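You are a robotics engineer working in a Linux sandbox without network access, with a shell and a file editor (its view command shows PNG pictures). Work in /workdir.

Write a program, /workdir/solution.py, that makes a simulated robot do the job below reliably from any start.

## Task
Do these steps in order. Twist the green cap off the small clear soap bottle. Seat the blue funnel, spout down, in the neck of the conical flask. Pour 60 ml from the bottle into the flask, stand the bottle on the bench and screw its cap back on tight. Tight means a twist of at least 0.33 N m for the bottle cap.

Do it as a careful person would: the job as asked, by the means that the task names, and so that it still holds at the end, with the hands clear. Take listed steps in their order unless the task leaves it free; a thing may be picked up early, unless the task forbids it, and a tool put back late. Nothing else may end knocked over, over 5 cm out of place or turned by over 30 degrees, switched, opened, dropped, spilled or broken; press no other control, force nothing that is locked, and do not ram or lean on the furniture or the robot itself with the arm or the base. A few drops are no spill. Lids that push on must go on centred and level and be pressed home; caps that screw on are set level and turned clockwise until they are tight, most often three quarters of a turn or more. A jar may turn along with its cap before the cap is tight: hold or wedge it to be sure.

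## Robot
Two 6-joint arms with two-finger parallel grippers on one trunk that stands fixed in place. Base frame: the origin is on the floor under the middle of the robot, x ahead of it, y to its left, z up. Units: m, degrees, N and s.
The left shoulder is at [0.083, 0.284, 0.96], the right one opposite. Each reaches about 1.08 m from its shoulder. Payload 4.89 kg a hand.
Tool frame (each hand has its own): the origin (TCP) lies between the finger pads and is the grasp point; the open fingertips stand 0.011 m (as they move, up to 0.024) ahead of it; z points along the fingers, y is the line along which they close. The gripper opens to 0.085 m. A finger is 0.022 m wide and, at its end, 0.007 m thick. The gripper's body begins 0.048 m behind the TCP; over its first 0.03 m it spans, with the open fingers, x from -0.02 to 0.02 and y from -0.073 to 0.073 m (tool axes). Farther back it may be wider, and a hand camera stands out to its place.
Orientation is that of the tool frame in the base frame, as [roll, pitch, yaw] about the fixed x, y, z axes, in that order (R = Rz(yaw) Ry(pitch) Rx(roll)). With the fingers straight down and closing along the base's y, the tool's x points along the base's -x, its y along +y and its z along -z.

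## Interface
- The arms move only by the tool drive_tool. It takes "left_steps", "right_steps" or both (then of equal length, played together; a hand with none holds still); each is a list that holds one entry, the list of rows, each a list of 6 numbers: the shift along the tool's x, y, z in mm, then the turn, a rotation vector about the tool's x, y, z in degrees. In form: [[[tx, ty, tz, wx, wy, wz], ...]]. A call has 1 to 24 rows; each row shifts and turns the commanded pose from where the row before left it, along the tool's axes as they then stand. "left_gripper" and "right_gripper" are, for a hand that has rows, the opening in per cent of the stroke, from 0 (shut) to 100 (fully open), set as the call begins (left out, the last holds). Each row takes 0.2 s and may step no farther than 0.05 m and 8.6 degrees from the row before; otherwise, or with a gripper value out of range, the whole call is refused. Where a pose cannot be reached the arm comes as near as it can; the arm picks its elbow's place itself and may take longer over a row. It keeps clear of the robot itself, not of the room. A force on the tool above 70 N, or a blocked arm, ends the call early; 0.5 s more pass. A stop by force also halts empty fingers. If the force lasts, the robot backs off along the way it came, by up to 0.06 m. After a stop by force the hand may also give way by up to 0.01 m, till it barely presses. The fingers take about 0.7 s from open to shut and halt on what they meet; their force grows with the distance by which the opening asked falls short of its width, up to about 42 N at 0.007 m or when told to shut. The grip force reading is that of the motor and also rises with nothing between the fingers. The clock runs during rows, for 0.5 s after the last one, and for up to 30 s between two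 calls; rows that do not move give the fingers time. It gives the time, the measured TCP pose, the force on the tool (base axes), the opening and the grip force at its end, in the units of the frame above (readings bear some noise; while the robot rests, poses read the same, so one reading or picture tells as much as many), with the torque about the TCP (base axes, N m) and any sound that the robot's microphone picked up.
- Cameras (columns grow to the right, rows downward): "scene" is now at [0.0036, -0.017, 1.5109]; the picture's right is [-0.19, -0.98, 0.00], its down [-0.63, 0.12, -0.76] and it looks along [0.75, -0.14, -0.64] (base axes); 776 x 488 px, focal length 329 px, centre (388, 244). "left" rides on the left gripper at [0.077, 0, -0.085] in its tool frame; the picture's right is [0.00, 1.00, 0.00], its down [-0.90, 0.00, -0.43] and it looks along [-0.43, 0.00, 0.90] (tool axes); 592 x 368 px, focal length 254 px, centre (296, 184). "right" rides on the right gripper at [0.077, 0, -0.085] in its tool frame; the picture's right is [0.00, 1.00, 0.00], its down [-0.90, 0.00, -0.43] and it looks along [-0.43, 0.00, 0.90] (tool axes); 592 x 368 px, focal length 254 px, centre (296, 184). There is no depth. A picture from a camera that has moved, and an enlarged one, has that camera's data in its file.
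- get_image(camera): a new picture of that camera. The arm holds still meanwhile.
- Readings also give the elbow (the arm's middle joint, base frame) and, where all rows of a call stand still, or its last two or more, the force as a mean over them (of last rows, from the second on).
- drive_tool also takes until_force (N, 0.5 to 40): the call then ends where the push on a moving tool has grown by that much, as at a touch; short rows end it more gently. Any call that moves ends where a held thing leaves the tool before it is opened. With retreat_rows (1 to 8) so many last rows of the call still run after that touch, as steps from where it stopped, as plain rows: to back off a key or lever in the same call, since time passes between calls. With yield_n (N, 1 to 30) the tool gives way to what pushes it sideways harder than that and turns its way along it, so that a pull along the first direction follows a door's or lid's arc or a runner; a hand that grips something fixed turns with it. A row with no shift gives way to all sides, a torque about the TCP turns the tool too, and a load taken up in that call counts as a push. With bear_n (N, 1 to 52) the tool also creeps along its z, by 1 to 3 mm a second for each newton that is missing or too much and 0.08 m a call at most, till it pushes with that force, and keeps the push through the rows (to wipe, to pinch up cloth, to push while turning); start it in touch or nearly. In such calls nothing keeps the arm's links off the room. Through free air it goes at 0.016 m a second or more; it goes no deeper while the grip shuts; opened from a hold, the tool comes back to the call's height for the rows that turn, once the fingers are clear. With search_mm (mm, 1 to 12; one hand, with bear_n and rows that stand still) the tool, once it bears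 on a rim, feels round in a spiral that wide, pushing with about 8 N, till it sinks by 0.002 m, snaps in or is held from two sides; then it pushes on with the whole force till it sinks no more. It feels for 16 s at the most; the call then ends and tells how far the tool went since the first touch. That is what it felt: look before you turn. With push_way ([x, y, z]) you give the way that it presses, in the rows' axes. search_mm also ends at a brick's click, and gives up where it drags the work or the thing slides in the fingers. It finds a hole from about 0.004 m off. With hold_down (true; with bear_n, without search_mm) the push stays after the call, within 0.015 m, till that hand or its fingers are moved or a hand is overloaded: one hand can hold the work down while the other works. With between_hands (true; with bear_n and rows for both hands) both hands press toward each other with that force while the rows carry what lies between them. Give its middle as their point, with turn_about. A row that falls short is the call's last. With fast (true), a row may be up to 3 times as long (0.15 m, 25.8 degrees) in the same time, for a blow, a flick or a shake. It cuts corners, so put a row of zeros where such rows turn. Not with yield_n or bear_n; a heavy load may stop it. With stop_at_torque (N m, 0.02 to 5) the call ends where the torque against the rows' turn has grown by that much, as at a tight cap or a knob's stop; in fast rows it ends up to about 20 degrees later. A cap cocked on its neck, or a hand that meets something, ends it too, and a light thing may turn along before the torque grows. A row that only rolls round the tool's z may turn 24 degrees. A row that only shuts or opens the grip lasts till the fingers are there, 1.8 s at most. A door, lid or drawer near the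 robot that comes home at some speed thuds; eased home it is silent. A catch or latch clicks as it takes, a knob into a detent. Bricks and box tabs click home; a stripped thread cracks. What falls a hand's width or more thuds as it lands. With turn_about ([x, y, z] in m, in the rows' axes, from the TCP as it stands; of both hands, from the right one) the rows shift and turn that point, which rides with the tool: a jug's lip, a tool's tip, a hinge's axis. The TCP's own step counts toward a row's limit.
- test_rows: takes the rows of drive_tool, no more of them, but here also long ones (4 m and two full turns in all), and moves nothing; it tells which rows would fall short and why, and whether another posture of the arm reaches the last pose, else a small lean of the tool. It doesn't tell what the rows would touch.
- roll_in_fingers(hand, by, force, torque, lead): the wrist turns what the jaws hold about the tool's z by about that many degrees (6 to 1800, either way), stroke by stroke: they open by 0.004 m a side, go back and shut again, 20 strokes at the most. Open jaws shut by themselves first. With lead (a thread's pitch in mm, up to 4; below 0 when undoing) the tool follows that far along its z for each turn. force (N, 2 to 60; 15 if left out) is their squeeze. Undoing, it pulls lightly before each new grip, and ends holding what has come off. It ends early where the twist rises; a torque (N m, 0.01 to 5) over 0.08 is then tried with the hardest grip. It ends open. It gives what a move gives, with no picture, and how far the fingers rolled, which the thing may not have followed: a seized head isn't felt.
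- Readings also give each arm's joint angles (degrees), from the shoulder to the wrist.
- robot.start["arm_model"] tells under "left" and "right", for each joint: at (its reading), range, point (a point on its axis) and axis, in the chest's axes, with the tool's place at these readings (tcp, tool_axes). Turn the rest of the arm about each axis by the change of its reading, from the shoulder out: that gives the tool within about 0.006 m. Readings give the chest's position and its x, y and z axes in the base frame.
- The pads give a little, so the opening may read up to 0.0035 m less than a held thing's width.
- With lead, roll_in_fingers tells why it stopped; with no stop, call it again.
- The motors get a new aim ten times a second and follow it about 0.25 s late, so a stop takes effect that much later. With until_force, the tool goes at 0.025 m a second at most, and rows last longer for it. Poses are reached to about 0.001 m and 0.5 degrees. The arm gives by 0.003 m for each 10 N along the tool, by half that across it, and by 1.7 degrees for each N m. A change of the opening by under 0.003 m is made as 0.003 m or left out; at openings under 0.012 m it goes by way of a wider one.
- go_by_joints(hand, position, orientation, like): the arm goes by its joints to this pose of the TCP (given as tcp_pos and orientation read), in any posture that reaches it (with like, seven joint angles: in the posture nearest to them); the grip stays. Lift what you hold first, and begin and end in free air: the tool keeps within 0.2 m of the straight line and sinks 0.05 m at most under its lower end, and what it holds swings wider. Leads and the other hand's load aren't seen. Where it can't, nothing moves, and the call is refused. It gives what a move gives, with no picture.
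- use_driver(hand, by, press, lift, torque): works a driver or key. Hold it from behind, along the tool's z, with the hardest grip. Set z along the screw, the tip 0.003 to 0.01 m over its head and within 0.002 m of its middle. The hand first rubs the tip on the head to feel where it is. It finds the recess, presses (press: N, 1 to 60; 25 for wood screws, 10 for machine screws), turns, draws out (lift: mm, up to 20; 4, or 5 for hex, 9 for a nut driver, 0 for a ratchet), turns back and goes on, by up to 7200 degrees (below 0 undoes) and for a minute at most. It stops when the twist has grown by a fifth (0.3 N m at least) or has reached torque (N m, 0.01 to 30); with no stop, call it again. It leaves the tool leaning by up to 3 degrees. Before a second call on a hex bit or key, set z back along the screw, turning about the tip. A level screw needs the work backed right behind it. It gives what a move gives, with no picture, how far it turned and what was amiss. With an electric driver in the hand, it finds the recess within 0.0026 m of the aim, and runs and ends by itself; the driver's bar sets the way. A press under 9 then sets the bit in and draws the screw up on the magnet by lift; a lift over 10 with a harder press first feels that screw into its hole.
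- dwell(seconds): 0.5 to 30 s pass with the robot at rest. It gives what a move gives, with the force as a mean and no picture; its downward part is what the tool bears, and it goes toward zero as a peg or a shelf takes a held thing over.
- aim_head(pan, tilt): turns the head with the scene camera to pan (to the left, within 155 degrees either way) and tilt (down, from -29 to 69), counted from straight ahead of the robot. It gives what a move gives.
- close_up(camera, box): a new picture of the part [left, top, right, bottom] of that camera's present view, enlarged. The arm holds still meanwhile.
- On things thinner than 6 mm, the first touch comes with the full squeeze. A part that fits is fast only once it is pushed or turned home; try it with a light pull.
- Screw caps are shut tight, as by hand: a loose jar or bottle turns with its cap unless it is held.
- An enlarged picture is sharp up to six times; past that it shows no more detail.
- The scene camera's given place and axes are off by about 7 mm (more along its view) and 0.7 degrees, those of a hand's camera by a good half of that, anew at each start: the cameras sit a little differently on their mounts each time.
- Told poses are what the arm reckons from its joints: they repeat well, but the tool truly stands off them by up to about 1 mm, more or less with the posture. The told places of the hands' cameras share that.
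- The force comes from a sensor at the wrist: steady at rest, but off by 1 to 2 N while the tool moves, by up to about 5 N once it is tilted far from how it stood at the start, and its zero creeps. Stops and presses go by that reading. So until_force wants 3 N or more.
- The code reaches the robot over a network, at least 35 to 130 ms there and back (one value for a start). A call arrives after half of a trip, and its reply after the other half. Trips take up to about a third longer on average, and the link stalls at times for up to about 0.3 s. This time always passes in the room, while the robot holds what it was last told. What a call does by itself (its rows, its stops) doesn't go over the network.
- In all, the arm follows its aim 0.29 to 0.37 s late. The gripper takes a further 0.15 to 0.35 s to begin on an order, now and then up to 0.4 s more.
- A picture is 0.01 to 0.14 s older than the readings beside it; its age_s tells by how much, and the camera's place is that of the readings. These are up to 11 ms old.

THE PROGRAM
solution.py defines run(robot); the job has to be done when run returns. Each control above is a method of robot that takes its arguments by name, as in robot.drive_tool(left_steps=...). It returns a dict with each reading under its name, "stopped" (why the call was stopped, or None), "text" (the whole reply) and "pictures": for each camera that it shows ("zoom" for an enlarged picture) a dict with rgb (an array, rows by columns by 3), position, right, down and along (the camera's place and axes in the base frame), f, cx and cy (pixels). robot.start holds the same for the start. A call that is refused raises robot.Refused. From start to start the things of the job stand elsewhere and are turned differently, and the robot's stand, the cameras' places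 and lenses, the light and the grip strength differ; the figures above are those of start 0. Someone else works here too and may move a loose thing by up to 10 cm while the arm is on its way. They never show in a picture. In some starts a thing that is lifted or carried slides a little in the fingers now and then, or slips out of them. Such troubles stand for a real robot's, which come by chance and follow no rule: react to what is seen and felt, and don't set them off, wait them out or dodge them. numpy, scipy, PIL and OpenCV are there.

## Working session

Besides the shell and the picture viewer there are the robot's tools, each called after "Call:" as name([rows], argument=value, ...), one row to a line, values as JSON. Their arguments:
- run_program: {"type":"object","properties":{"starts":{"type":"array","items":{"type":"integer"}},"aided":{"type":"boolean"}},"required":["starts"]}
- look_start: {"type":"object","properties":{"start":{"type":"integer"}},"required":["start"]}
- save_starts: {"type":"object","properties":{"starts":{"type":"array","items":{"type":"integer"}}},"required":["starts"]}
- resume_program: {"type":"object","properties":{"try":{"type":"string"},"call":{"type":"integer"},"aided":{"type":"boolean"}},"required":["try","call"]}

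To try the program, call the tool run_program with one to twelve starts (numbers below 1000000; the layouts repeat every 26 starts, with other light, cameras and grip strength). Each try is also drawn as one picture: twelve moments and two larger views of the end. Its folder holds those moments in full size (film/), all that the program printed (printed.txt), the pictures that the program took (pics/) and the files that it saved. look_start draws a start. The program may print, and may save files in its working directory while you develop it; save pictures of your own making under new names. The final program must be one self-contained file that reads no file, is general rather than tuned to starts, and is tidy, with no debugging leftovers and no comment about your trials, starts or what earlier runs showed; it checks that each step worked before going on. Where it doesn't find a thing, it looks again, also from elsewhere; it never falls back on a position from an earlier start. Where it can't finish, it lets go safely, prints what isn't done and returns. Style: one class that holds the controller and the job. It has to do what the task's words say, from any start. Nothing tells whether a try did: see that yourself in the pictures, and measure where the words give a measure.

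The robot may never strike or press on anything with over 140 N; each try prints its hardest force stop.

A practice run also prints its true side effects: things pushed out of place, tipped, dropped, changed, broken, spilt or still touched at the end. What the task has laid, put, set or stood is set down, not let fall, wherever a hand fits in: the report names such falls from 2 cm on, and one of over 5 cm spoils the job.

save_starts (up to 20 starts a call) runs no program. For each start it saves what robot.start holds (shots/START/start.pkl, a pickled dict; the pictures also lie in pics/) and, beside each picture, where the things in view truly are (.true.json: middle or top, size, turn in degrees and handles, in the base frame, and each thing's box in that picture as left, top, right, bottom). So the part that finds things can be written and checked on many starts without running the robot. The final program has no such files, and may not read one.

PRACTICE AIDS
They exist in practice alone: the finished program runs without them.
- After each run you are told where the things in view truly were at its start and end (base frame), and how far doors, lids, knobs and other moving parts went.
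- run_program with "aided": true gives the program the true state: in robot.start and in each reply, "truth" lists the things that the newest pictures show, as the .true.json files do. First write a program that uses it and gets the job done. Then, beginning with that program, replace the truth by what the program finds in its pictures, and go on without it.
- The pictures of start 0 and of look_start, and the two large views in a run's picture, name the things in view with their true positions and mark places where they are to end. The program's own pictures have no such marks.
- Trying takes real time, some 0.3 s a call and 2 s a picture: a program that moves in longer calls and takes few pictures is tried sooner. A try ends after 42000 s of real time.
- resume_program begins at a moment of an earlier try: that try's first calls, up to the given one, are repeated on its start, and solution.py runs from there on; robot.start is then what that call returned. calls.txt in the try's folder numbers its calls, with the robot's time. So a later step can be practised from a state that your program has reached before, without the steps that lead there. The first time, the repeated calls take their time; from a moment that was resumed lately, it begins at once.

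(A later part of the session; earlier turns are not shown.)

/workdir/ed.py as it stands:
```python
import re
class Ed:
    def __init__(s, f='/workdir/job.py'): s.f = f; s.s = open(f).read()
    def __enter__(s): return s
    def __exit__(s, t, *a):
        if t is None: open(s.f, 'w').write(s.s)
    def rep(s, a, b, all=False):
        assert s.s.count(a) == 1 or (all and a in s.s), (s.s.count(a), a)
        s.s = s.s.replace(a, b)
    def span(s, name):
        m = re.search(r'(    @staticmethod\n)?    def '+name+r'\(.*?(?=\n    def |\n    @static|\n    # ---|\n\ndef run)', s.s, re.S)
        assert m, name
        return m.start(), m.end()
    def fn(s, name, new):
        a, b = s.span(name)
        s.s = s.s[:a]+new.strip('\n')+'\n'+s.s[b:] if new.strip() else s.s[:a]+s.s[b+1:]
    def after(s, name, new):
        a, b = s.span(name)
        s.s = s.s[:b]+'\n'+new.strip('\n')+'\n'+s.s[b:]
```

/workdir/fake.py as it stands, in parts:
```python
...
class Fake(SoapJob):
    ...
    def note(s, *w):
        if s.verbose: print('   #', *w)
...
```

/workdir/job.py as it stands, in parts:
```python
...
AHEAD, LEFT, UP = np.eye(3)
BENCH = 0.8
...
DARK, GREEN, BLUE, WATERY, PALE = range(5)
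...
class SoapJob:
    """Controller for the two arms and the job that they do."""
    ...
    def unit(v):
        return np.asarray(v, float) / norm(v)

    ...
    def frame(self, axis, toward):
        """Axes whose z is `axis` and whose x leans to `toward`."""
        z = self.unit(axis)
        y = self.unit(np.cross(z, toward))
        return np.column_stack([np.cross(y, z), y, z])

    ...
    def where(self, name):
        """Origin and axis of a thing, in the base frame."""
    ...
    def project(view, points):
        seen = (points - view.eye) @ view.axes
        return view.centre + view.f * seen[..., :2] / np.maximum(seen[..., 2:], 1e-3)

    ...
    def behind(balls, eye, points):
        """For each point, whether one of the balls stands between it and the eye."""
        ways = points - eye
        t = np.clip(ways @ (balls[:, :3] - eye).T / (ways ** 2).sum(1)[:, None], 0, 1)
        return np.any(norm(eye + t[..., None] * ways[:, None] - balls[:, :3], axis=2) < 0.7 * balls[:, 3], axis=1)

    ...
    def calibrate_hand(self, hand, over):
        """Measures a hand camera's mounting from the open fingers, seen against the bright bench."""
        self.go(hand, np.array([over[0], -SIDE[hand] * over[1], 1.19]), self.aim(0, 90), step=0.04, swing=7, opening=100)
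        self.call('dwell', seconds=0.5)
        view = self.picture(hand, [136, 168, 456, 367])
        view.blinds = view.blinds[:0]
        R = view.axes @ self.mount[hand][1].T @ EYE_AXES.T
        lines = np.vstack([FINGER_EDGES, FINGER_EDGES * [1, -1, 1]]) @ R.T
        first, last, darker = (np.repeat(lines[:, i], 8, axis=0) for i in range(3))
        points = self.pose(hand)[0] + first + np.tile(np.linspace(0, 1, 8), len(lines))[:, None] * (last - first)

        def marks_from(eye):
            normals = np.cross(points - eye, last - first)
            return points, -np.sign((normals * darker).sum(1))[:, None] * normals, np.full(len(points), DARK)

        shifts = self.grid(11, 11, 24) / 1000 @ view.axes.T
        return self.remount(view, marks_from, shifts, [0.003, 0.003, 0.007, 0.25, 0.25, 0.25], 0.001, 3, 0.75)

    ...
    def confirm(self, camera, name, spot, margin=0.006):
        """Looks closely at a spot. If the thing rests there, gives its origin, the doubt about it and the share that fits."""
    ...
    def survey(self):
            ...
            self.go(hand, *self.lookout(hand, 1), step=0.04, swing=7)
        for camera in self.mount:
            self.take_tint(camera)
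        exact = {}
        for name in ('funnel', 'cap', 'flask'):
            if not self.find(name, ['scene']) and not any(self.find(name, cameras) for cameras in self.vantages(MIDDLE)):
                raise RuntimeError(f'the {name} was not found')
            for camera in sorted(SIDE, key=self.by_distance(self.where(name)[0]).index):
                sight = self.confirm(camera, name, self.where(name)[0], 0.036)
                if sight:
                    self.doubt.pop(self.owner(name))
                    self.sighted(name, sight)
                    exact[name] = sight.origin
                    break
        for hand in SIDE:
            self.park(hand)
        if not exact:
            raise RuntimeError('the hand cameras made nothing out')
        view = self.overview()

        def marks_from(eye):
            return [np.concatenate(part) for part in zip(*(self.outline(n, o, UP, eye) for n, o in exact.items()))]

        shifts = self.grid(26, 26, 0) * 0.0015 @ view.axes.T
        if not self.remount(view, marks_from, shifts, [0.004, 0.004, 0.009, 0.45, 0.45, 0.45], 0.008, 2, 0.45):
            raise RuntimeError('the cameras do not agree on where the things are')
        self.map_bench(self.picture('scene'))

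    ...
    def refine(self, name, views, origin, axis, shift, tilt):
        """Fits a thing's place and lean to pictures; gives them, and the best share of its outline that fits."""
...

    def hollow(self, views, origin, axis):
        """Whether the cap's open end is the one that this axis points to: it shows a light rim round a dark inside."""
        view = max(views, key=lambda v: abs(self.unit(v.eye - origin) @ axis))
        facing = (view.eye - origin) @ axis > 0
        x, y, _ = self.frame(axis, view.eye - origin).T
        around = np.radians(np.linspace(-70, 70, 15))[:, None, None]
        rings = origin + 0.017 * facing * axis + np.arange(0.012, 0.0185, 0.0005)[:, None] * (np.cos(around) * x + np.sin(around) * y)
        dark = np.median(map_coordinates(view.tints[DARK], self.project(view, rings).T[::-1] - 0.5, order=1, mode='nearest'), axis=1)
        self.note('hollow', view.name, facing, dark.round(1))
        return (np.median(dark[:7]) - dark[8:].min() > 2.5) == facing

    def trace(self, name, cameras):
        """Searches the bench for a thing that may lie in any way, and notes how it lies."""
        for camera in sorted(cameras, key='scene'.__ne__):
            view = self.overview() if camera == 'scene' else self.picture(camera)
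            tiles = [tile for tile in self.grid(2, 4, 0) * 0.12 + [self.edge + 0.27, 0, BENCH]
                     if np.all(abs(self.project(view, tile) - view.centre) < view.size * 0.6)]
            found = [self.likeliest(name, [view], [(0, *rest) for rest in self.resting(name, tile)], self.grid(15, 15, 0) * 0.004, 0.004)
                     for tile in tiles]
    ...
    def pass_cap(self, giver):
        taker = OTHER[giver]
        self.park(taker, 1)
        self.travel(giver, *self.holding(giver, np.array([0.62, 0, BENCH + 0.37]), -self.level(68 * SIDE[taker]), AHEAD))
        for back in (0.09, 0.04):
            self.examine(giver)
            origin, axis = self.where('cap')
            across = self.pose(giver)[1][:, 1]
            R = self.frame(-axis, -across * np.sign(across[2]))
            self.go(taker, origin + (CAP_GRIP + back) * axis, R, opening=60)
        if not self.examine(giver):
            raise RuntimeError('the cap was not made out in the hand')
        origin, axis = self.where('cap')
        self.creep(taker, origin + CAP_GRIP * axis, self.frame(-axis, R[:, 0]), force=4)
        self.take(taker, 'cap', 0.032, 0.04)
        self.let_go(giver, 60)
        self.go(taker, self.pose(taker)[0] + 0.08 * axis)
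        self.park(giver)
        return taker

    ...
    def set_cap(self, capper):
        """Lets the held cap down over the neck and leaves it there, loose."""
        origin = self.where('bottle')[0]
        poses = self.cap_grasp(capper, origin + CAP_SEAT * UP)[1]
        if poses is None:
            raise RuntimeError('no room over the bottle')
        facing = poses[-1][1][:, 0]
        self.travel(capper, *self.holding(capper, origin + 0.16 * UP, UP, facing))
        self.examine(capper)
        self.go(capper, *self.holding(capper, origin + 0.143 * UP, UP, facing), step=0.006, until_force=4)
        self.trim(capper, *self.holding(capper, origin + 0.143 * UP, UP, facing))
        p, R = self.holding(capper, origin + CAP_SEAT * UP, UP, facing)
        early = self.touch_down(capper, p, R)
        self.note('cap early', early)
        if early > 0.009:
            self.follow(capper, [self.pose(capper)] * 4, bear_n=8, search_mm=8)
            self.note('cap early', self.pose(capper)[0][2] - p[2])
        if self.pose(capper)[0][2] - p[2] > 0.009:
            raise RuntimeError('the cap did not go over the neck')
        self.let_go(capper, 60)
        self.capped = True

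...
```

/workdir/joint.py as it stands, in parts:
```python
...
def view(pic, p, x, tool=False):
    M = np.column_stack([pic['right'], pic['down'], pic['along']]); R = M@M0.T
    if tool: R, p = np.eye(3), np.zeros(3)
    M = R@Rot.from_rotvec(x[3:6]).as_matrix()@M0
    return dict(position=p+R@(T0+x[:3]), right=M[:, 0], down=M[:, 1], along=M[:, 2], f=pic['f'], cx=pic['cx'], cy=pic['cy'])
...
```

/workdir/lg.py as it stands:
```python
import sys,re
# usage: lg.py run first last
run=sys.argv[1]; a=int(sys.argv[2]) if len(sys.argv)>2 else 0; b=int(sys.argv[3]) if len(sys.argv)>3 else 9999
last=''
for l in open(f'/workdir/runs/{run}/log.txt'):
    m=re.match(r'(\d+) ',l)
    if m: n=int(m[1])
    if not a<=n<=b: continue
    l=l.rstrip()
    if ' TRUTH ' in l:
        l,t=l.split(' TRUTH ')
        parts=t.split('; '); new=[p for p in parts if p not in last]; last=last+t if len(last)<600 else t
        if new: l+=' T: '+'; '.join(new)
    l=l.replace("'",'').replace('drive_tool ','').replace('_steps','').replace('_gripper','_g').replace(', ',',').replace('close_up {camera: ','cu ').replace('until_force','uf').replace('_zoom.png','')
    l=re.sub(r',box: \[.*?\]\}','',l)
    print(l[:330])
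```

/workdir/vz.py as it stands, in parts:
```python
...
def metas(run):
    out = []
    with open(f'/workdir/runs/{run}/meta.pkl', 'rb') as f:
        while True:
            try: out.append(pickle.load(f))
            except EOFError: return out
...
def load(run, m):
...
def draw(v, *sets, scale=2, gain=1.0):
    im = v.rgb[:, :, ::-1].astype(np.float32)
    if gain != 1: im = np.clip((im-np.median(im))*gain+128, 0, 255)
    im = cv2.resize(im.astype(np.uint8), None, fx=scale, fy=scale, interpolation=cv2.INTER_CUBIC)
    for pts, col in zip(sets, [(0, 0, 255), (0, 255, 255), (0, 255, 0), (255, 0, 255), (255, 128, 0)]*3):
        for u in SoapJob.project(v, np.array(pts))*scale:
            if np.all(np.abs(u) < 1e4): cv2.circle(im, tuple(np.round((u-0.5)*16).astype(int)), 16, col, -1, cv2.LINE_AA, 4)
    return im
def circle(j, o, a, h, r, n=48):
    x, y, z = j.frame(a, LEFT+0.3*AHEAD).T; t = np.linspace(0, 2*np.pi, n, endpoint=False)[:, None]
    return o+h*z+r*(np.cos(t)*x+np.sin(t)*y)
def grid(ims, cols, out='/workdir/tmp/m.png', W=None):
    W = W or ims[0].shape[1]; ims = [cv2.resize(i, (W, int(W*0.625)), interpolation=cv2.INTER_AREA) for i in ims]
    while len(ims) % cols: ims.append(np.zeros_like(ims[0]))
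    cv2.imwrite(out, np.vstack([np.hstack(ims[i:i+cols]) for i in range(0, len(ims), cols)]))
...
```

View /workdir/tmp/m.png

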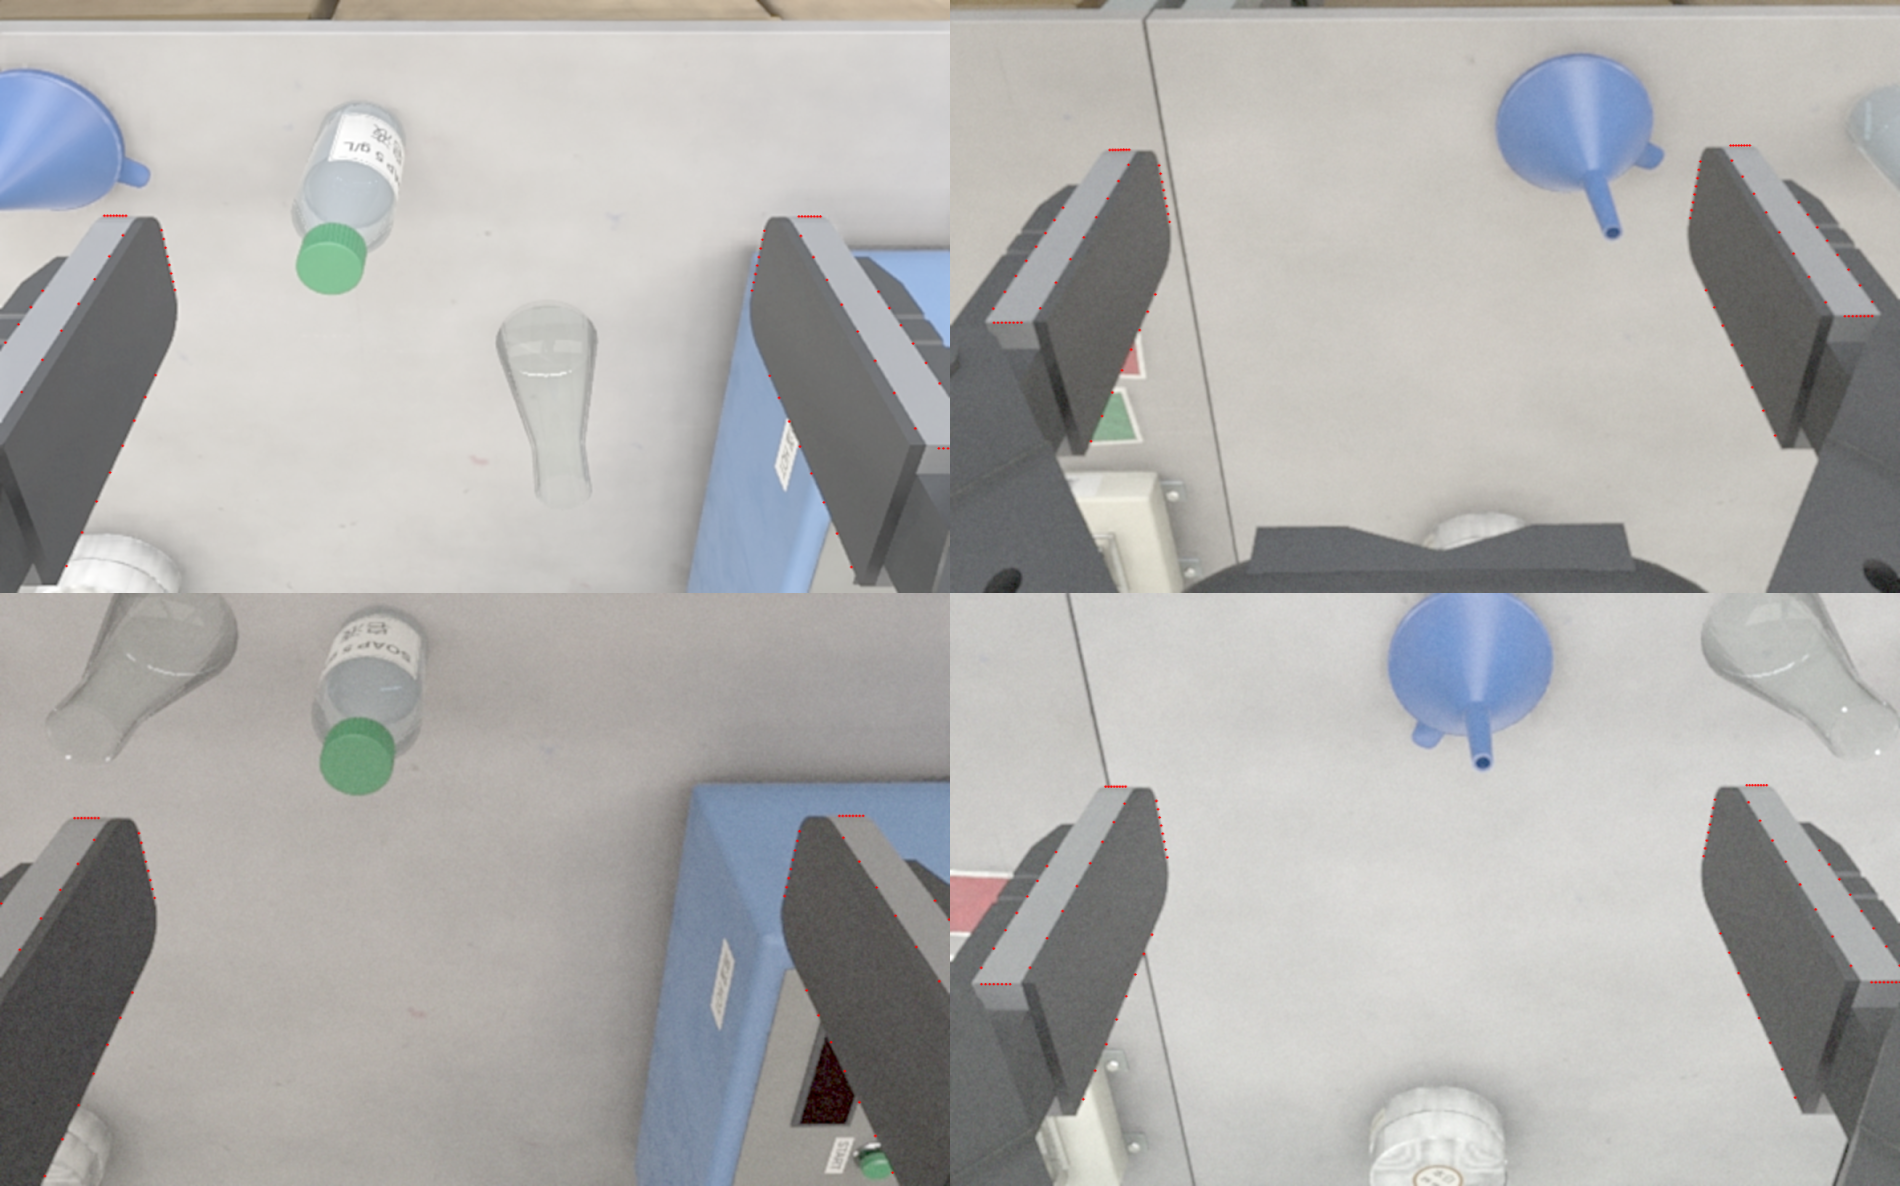

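```bash
cd /workdir; cat > t.py <<'E'
from ed import *
with Ed() as e:
    e.rep("[136, 168, 456, 367]","[86, 106, 506, 367]")
    e.rep("shifts, [0.003, 0.003, 0.007, 0.25, 0.25, 0.25], 0.001, 3, 0.75)","shifts, [0.003, 0.003, 0.007, 0.25, 0.25, 0.25], 0.001, 2.5, 0.75)")
    e.rep('''                sight = self.confirm(camera, name, self.where(name)[0], 0.036)
''','''                sight = self.confirm(camera, name, self.where(name)[0], 0.07)
                sight = sight and self.confirm(camera, name, sight.origin)
''')
    e.rep("self.grid(26, 26, 0) * 0.0015","self.grid(32, 32, 0) * 0.0015")
E
python t.py; python lg.py 024_start24 60 100 | cut -c1-260; cat > t2.py <<'E'
from vz import *
run='024_start24'
ims=[]
for m in metas(run):
    if 67<=m['n']<=100:
        j,v,m=load(run,m); im=draw(v,scale=1); cv2.putText(im,f"{m['n']} {v.name}",(5,20),0,0.7,(0,0,255),2); ims.append(im)
grid(ims[:20],4,W=480)
E
python t2.py
```

```text
60 {right: 3} t=100.4 p=[0.7367,0.099,0.9991] F=[0.3,0.7,-0.5] T=[-0.11,0.04,0.0] w=0.0377/48.1 q=[27.9,84.0,90.0,-154.6]
61 cu scene -> 071 T: bottle [0.736,0.099,0.869] y10.0 t0; funnel [0.9,-0.166,0.862] y164.0 t0; flask [1.042,0.129,0.867] y-60.0 t0; cap [0.736,0.099,0.984] y-11.0 t0
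62 cu right -> 072
62    # refine cap [ 0.0003 -0.      0.0018] 1.4 [0.86 0.94]
62    # examine cap [ 0.0001  0.0002 -0.0018] 1.4 0.99
62    #    err [ 1.  -0.   0.3] tilt 1.4 true 0
63 {right: 24} t=106.3 p=[0.7529,-0.0466,0.998] F=[0.6,0.4,-0.4] T=[-0.08,0.1,0.0] w=0.0377/46.9 q=[50.9,92.8,91.1,-21.3]
64 {right: 3} t=107.6 p=[0.7542,-0.0595,0.9979] F=[1.1,0.5,0.6] T=[-0.07,0.15,0.01] w=0.0377/47.3 q=[52.6,93.7,91.0,-9.8]
65 cu right -> 076 T: cap [0.755,-0.059,0.983] y-169.0 t2
65    # confirm right funnel [ 0.908  -0.1683  0.8   ] 0.98 -0.0013
66 {right: 5} t=109.3 p=[0.7533,-0.0594,0.8478] F=[0.7,0.0,-0.7] T=[-0.02,0.09,-0.01] w=0.0/25.1 q=[65.1,111.6,91.0,-9.3] >> [stopped in row 5 (right hand): the held thing left the tool; the commanded pose is now the measured one]
67 dwell {seconds: 1}
67    # TROUBLE uncap RuntimeError(the cap slipped out of the right hand) [uncap:1249,leave_cap:1266,stand:1129,go:358,follow:331,check_loads:354]
67    # STATE fail_67 at call 67
68 dwell {seconds: 1.5}
69 {right: 2,right_g: 100} t=115.0 p=[0.7534,-0.0596,0.8478] F=[0.6,-0.1,-0.7] T=[-0.01,0.08,0.0] w=0.0853/0.1 q=[65.1,111.7,91.0,-9.3]
70 {right: 16} t=118.8 p=[0.5503,-0.36,1.2006] F=[3.1,2.8,1.2] T=[-0.42,0.34,-0.13] w=0.0853/0.0 q=[118.8,125.5,50.8,-47.7]
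71 {left: 2,left_g: 100} t=120.2 p=[0.7323,0.1012,0.8627] F=[0.4,0.2,-5.2] T=[-0.31,-0.52,-0.05] w=0.0848/0.0 q=[104.9,44.9,-74.5,-1.6]
72 {left: 15} t=123.9 p=[0.5501,0.3597,1.1998] F=[0.4,-0.3,-4.9] T=[-0.23,-0.51,0.0] w=0.0848/0.0 q=[107.9,-22.2,-38.6,-19.6]
73 cu left -> 086
73    # confirm left bottle [0.7353 0.0982 0.8   ] 0.72 0.0004
74 cu scene -> 087
75 cu left -> 088
76 cu right -> 089
76    # refine cap [ 0.0003 -0.0003 -0.0004] 0.17 [0.09 0.07 0.15]
77 cu scene -> 090
78 cu scene -> 091
79 cu left -> 093
80 cu right -> 094
80    # refine cap [-0.0004  0.0003 -0.0013] 2.09 [0.76 0.52 1.  ]
80    # hollow left True [-51.2 -51.3 -51.3 -53.  -55.5 -57.3 -56.8 -55.9 -54.5 -54.2 -54.1 -53.9 -53.5]
80    # STATE recover_80 at call 80
80    # STATE uncap_80 at call 80
81 go_by_joints {hand: left} t=144.9 p=[0.5503,0.3603,1.1998] F=[-0.2,-0.4,-3.7] T=[-0.15,-0.28,0.03] w=0.0848/0.0 q=[118.9,125.5,50.7,-47.5]
82 cu left -> 096
82    # confirm left flask [1.0461 0.1293 0.8   ] 0.95 0.0008
83 cu right -> 097
83    # confirm right funnel [ 0.9054 -0.1694  0.8   ] 0.81 -0.0012
84 {right: 13,right_g: 70} t=149.1 p=[0.8564,-0.1825,0.9835] F=[2.3,1.4,1.9] T=[-0.3,0.36,-0.13] w=0.0593/0.0 q=[88.0,168.5,81.9,-8.1]
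85 cu left -> 100 T: cap [0.731,-0.034,0.809] y-120.0 t180
85    # confirm left cap [ 0.736  -0.0362  0.8   ] 1.0 -0.0005
86 cu right -> 101
86    # confirm right funnel [ 0.9096 -0.1689  0.8   ] 1.0 0.0002
87 {right: 1} t=150.2 p=[0.8574,-0.1846,0.9565] F=[2.4,2.0,2.0] T=[-0.37,0.36,-0.18] w=0.0593/0.0 q=[89.0,171.7,81.7,-8.3]
88 cu right -> 103
88    # confirm right funnel [ 0.9098 -0.1691  0.8   ] 0.98 -0.0002
89 {right: 15,uf: 4} t=154.0 p=[0.9052,-0.1705,0.9069] F=[2.2,1.5,1.8] T=[-0.3,0.34,-0.13] w=0.0593/0.0 q=[79.6,171.9,82.3,-7.7]
90 cu right -> 105
90    # confirm right funnel [ 0.91   -0.1693  0.8   ] 0.99 0.0004
91 {right: 2} t=155.2 p=[0.9051,-0.1692,0.9056] F=[2.8,2.1,1.8] T=[-0.36,0.37,-0.17] w=0.0593/0.0 q=[79.6,172.0,82.4,-7.6]
92 {right: 2} t=156.2 p=[0.9064,-0.1702,0.9068] F=[2.7,2.2,1.5] T=[-0.36,0.34,-0.18] w=0.0593/0.2 q=[79.4,171.8,82.3,-7.7]
93 {right: 2,right_g: 0} t=158.2 p=[0.9064,-0.1705,0.9068] F=[2.2,2.4,1.1] T=[-0.37,0.26,-0.23] w=0.0177/48.0 q=[79.4,171.8,82.2,-7.8]
94 {right: 24} t=163.7 p=[0.7902,-0.1068,1.0822] F=[3.2,2.4,0.6] T=[-0.4,0.19,0.06] w=0.0177/47.7 q=[95.8,187.4,45.8,90.2]
95 cu scene -> 111 T: funnel [0.789,-0.063,1.088] y179.0 t90
96 cu left -> 112
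97 cu right -> 113
97    # refine funnel [ 0.0013  0.0013 -0.0003] 2.16 [0.4  0.77 1.  ]
97    # examine funnel [-0.0004  0.0009  0.0001] 2.2 0.72
97    #    err [ 6.1  0.4 -8.5] tilt 91.2 true 90
98 {left: 11,left_g: 100} t=167.3 p=[0.6754,0.101,1.082] F=[0.4,0.7,-4.9] T=[-0.56,-0.23,-0.11] w=0.0848/0.1 q=[107.7,231.9,28.3,-2.6]
99 cu scene -> 116
100 cu left -> 117
```

View /workdir/tmp/m.png

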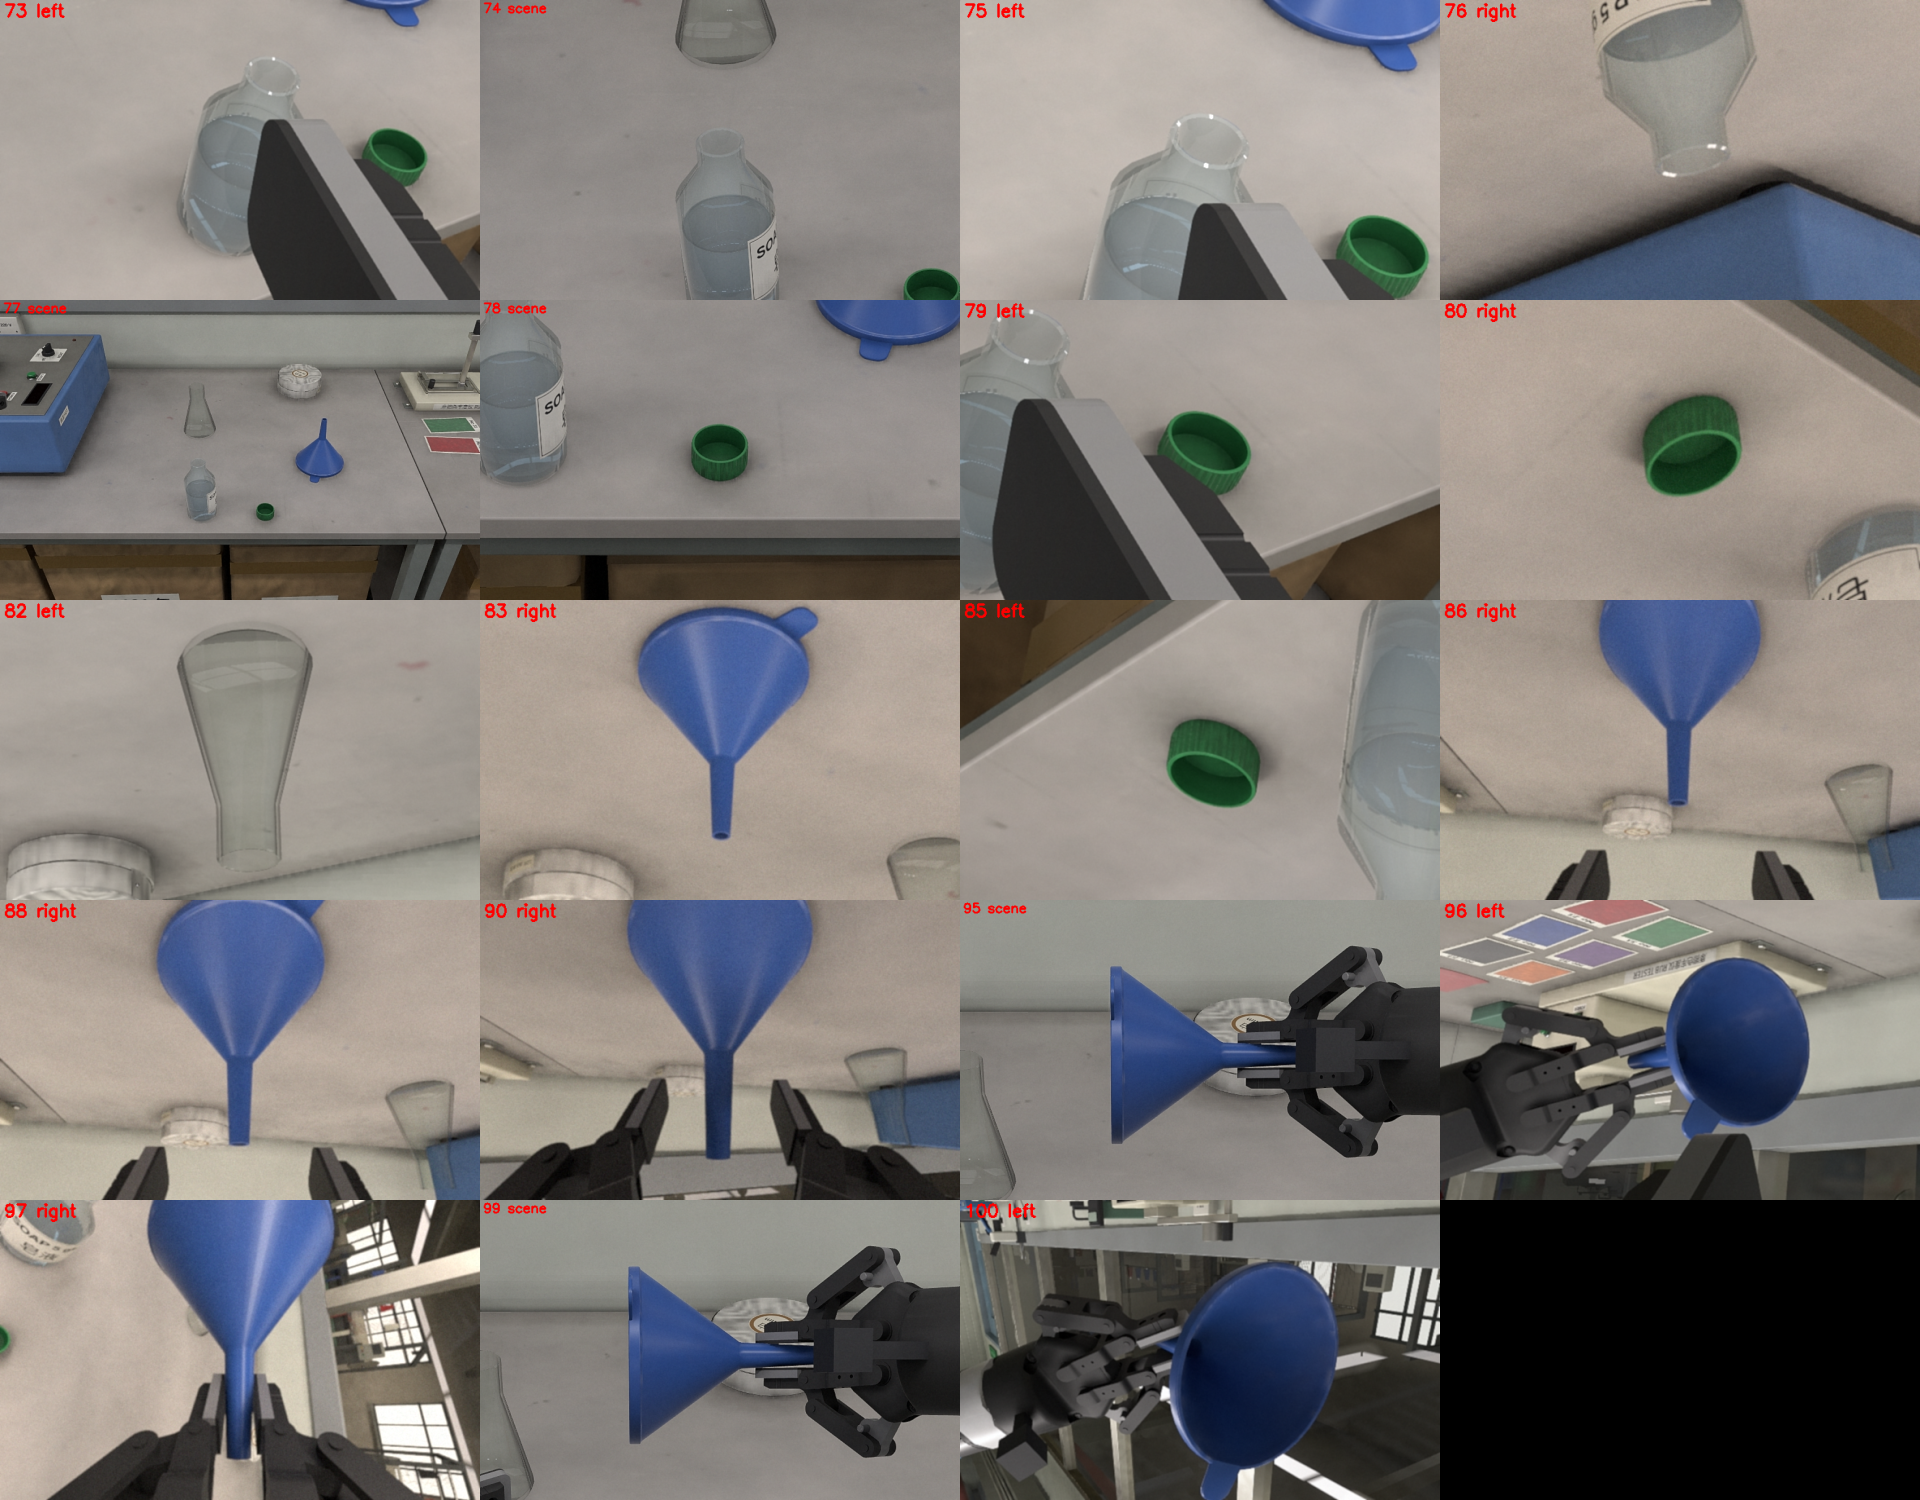

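```bash
cd /workdir; cat > t2.py <<'E'
from vz import *
def contrast(j,view,origin,axis):
    origin,_,share=j.refine('cap',[view],origin,axis,0.004,0)
    slope=j.unit(view.eye-origin)@axis
    x, y, _ = j.frame(axis, view.eye - origin).T
    around = np.radians(np.linspace(110, 250, 15))[:, None, None]
    rings = origin + 0.017 * (slope>0) * axis + np.arange(0.010, 0.0185, 0.0005)[:, None] * (np.cos(around) * x + np.sin(around) * y)
    dark = map_coordinates(view.tints[DARK], j.project(view, rings).T[::-1] - 0.5, order=1, mode='nearest')
    # whole face spread
    d=np.median(dark,axis=1)
    around = np.radians(np.arange(0,360,15))[:, None, None]
    rings = origin + 0.017 * (slope>0) * axis + np.arange(0.002, 0.0171, 0.0005)[:, None] * (np.cos(around) * x + np.sin(around) * y)
    face = map_coordinates(view.tints[DARK], j.project(view, rings).T[::-1] - 0.5, order=1, mode='nearest')
    return share,slope,d[:8].max()-d[8:].min(),np.percentile(face[:-4],75)-np.median(face[-4:].min(0)), np.percentile(face,85)-np.percentile(face,15)
out=[]
for run in sorted(os.path.basename(r) for r in glob.glob('runs/024*')):
    k=0
    for m in metas(run):
        t=m['truth'].get('bottle cap'); 
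        if not t or m['state']['held']['left'] or m['state']['held']['right']: continue
        if m['state']['capped'] or t['centre'][2]>0.82: continue
        o=np.array(t['centre'])-[0,0,0.0085]
        v=SimpleNamespace(**m['view']); u=SoapJob.project(v,o); size=v.f*0.018/norm(o-v.eye)
        if np.any(u<size*1.5) or np.any(u>v.size-size*1.5) or size<12: continue
        k+=1
        if k>8 and run!='024_start24': break
        j,v,m=load(run,m)
        c=contrast(j,v,o,UP); out.append((t['tilt'],*c,size))
        if t['tilt']>90 and len([x for x in out if x[0]>90])<25: print(run,m['n'],v.name,t['tilt'],np.round(c,2),round(size))
out=np.array(out); g=(out[:,0]<5)&(out[:,1]>0.5); print(g.sum(),np.percentile(out[g,3:6],[0,50,90,98,100],axis=0))
g=(out[:,0]>90)&(out[:,1]>0.5); print(g.sum(),np.percentile(out[g,3:6],[0,10,50,100],axis=0))
E
python t2.py
```

```text
024_start24 73 left 180 [0.72 0.72 8.01 8.33 5.45] 28
024_start24 77 scene 180 [ 0.68  0.7  15.63  9.77  4.74] 14
024_start24 78 scene 180 [ 0.96  0.7  12.44  8.28  5.15] 43
024_start24 79 left 180 [0.79 0.72 9.63 9.87 5.61] 40
024_start24 80 right 180 [ 1.    0.65 11.92  8.88  4.49] 45
024_start24 85 left 180 [1.   0.6  9.   7.54 4.26] 41
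024_start24 133 left 180 [ 0.64  0.6  14.16  9.7   4.31] 26
024_start24 137 left 180 [0.84 0.77 0.34 0.53 1.14] 74
024_start24 138 left 180 [0.75 0.77 0.13 0.44 1.04] 24
024_start24 140 left 180 [1.   0.5  7.08 5.67 2.5 ] 23
024_start24 142 left 180 [1.   0.58 7.14 6.15 3.92] 21
024_start24 214 right 180 [ 1.    0.65 11.96  8.67  4.68] 45
024_start24 215 left 180 [0.73 0.72 8.03 8.46 5.37] 28
024_start24 217 left 180 [0.81 0.77 0.15 0.38 0.95] 74
024_start24 218 left 180 [0.73 0.77 0.14 0.34 1.13] 24
024_start24 220 left 180 [1.   0.55 6.93 5.99 3.1 ] 24
024_start24 222 left 180 [1.   0.64 7.29 6.31 4.83] 20
024_start24 256 right 180 [ 1.    0.66 11.95  8.92  4.63] 45
024_start24 257 left 180 [0.72 0.7  7.37 8.78 5.03] 27
024_start24 259 left 180 [0.25 0.73 0.81 0.66 0.73] 70
024_start24 260 right 180 [ 1.    0.66 11.33  8.6   4.68] 45
024_start24 261 left 180 [0.24 0.73 0.56 0.42 0.52] 22
024_start24 263 left 180 [1.   0.51 7.03 6.01 2.67] 22
024_start24 265 left 180 [1.   0.58 6.98 6.23 3.88] 18
58 [[-0.2673 -0.4415  0.1183]
 [ 1.5349  0.2912  0.2611]
 [ 2.3873  0.9321  0.7313]
 [ 2.6942  1.2093  0.996 ]
 [ 3.6075  1.6772  1.8724]]
52 [[ 0.1303  0.3376  0.6544]
 [ 0.2504  0.4427  0.9903]
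 [ 7.3269  6.3584  4.1017]
 [15.6297  9.8711  5.6137]]
```

```bash
cd /workdir; cat > t3.py <<'E'
from vz import *
run='024_start24'
ims=[]
for m in metas(run):
    if m['n'] in (137,138,217,259,140,263):
        j,v,m=load(run,m); o=np.array(m['truth']['bottle cap']['centre'])-[0,0,0.0085]
        im=draw(v,circle(j,o,UP,0.017,0.018),scale=1); cv2.putText(im,f"{m['n']} {v.name}",(5,20),0,0.7,(0,0,255),2); ims.append(im)
grid(ims,3,W=500)
E
python t3.py
```

```text
(no output)
```

View /workdir/tmp/m.png

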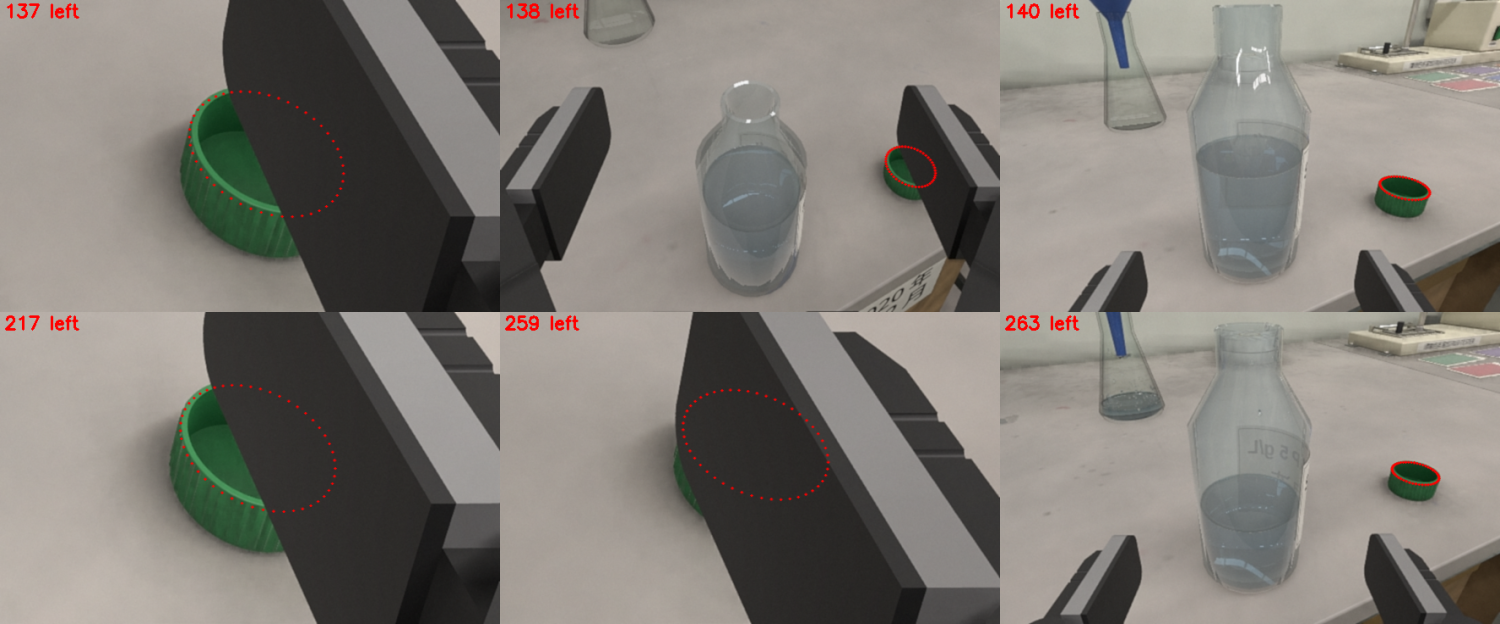

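```bash
cd /workdir; cat > t.py <<'E'
from ed import *
with Ed() as e:
    e.fn('hollow','''
    def hollow(self, views, origin, axis):
        """Whether the cap's open end is the one that this axis points to: it shows a light rim round a dark inside."""
        votes = 0
        for view in views:
            fitted, _, share = self.refine('cap', [view], origin, axis, 0.004, 0)
            facing = self.unit(view.eye - fitted) @ axis
            x, y, _ = self.frame(axis, view.eye - fitted).T
            around = np.radians(np.arange(0, 360, 15))[:, None, None]
            rings = np.arange(0.002, 0.0171, 0.0005)[:, None] * (np.cos(around) * x + np.sin(around) * y)
            face = fitted + 0.017 * (facing > 0) * axis + rings
            if not self.behind(view.blinds, view.eye, face[:, 15]).any():
                dark = map_coordinates(view.tints[DARK], self.project(view, face).T[::-1] - 0.5, order=1, mode='nearest')
                contrast = np.percentile(dark[:-4], 75) - np.median(dark[-4:].min(0))
                self.note('hollow', view.name, round(facing, 2), round(share, 2), round(contrast, 1))
                votes += share ** 3 * facing ** 3 * min(contrast - 3, 3)
        return votes > 0
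''')
    e.rep('''            raise RuntimeError('the cap did not go over the neck')''','''            self.astray.add('cap')
            raise RuntimeError('the cap did not go over the neck')''')
    e.rep("np.array([0.62, 0, BENCH + 0.37])","np.array([max(0.66, self.edge + 0.06), 0, BENCH + 0.33])")
E
python t.py; sed -n 1,200p fake.py
```

```text
"""Kinematic stand-in: checks planning only."""
import sys, pickle, json, glob, time, traceback
import warnings; warnings.simplefilter("ignore")
from job import *
np.set_printoptions(suppress=True, precision=3, linewidth=200)
class Robot:
    class Refused(Exception): pass
def truth(s):
    t = json.load(open(glob.glob(f'/workdir/shots/{s}/pics/*scene.true.json')[0]))
    t = t if isinstance(t, list) else t.get('things', t)
    return {x['name']: x for x in t}
class Fake(SoapJob):
    def __init__(s, n, rng=None, verbose=False):
        r = Robot(); r.start = pickle.load(open(f'/workdir/shots/{n}/start.pkl', 'rb'))
        super().__init__(r); s.read = dict(r.start); s.t = 0; s.verbose = verbose; s.least = 1; s.rng = rng
        T = truth(n)
        for k, v in (('bottle', 'soap bottle'), ('funnel', 'funnel'), ('flask', 'conical flask')):
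            s.things[k] = (np.r_[T[v]['centre'][:2], BENCH], UP)
        s.edge, *m = pickle.load(open('/workdir/tmp/bench.pkl', 'rb'))[n]; s.machine = np.array(m)
        if rng is not None:
            for _ in range(100):
                k = rng.choice(list(s.things)); a = rng.uniform(0, 6.28); o = s.things[k][0]+rng.uniform(0.05, 0.1)*np.array([np.cos(a), np.sin(a), 0])
                rad = dict(bottle=.031, funnel=.07, flask=.042)
                if o[0] > s.edge+rad[k] and norm(np.maximum(s.machine-o[:2], 0)) > rad[k]+0.02 and all(norm(o-s.things[j][0]) > rad[k]+rad[j]+0.02 for j in s.things if j != k):
                    s.things[k] = (o, UP); s.moved = (k, o); break
        for h in SIDE: s.place(h, *s.lookout(h, 1), 1)
    def place(s, h, p, R, flip):
        a = s.posture(h, p, R, flip)
        s.read[h+'_tcp_pos'] = list(p); s.read[h+'_orientation'] = list(Rotation.from_matrix(R).as_euler('xyz', degrees=True)); s.read[h+'_joint angles'] = list(a.joints)
        return a
    def note(s, *w):
        if s.verbose: print('   #', *w)
    def call(s, control, **a):
        stopped = None
        if control == 'drive_tool':
            for h in SIDE:
                if h+'_steps' not in a: continue
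                rows = a[h+'_steps'][0]; s.t += 0.2*len(rows)+0.6
                if h+'_gripper' in a:
                    w = a[h+'_gripper']*0.00085
                    if w == 0:
                        p, R = s.pose(h)
                        w = 0.037 if R[2, 2] < -0.98 else 0.0605 if s.flip(h) < 0 else 0.002 if p[2] > 1 else 0.012 if norm((p-s.where('funnel')[0])[:2]) < 0.03 else 0.037
                    s.read[h+'_width'] = w
                for row in rows:
                    assert norm(row[:3]) <= 50 and (norm(row[3:]) <= 8.6 or (norm(row[:5]) < 1e-6 and abs(row[5]) <= 24)), row
                    p, R = s.pose(h); q0 = np.array(s.read[h+'_joint angles'])
                    arm = s.place(h, p+R@row[:3]/1000, R@Rotation.from_rotvec(row[3:], degrees=True).as_matrix(), s.flip(h))
                    if not arm.fits: raise RuntimeError(f'FAKE unreachable {h} {s.pose(h)[0]} {arm.joints}')
                    if abs(arm.joints-q0).max() > 30: raise RuntimeError(f'FAKE jump {h} {q0} {arm.joints}')
                    gap = s.apart(s.standing_balls('left'), s.standing_balls('right'))
                    if gap < 0.004 and not any(f.name in ('hand_over', 'pass_cap') for f in traceback.extract_stack()): raise RuntimeError(f'FAKE arms {gap:.3f}')
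                    if 'until_force' in a:
                        s.t += max(0, norm(row[:3])/25-0.2)
                        if s.held[h] and norm(row[:3]) < 1.01 and norm(row[:3]) > 0.5:
                            n = s.held[h].name; z = s.where(n)[0][2]
                            if z <= BENCH+{'funnel': FUNNEL_SEAT, 'bottle': 0, 'flask': 0, 'cap': 0 if z < 0.85 else CAP_SEAT+0.008}[n]: stopped = 'touch'; break
                if s.verbose: print(h, len(rows), np.array(s.read[h+'_tcp_pos']), np.array(s.read[h+'_joint angles']).round(), [f.name for f in traceback.extract_stack()[-5:-2]])
        elif control == 'go_by_joints':
            s.place(a['hand'], np.array(a['position']), Rotation.from_euler('xyz', a['orientation'], degrees=True).as_matrix(), np.sign(a['like'][5])); s.t += 4
        elif control == 'roll_in_fingers':
            h = a['hand']; p, R = s.pose(h); q = s.read[h+'_joint angles'][6]
            s.place(h, p-0.008*UP*np.sign(a['by']), R@s.turn(UP, SIDE[h]*(160*np.sign(a['by'])*SIDE[h]-q)), 1); s.t += 33
            stopped = 'it has come off' if a['by'] < 0 else 'torque asked for'
        return dict(s.read, stopped=stopped, text='', **{'fingers rolled': 270})
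    def find(s, *a, **k): s.t += 0.3; return True
    def examine(s, *a, **k): s.t += 0.6; return 1
    def take(s, h, n, *a): s.log = getattr(s, 'log', '')+f' {h[0]}:{n}'; return super().take(h, n, *a)
    def picture(s, *a, **k): return None
    def close_up(s, *a, **k): return None
    def survey(s): pass
    def perched(s, n, o, a, r): return (o, a)
    def measure_cap(s): return s.middle('cap'), 0, 0
    def gauge(s, c):
        if not hasattr(s, 'true'): s.true, s.inflask, s.nd = 170., 0., 0
        for d in s.doses[s.nd:]:
            q = s.outflow(s.true, *d); s.true -= q; s.inflask += q
        s.nd = len(s.doses) if s.inflask < 15 else 0
        return s.inflask if s.inflask >= 15 else 0
    def find_tab(s, *a):
        return s.turn(s.where('funnel')[1], (s.rng or np.random.default_rng(0)).uniform(0, 360))@AHEAD
    def choose(s, *a, **k):
        r = super().choose(*a, **k); s.last = r[0]; return r
if __name__ == '__main__':
    steps = sys.argv[1].split(','); starts = eval(sys.argv[2]); seeds = eval(sys.argv[3]) if len(sys.argv) > 3 else [None]
    bad = 0
    for n in starts:
        for seed in seeds:
            f = Fake(n, None if seed is None else np.random.default_rng(seed*100+n), len(sys.argv) > 4); t = time.process_time(); out = []
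            try:
                for st in steps:
                    getattr(f, st)(); out.append(f'{st} {f.t:.0f}s')
                if seed is None: print(n, out, {k: f.where(k)[0][:2] for k in ('bottle', 'cap')}, f.log, f'cpu {time.process_time()-t:.1f}')
            except RuntimeError as e:
                bad += 1; print(n, seed, 'FAIL', st, e, getattr(f, 'moved', ''), [x.name for x in traceback.extract_tb(e.__traceback__)][1:5])
    print('bad', bad)
```

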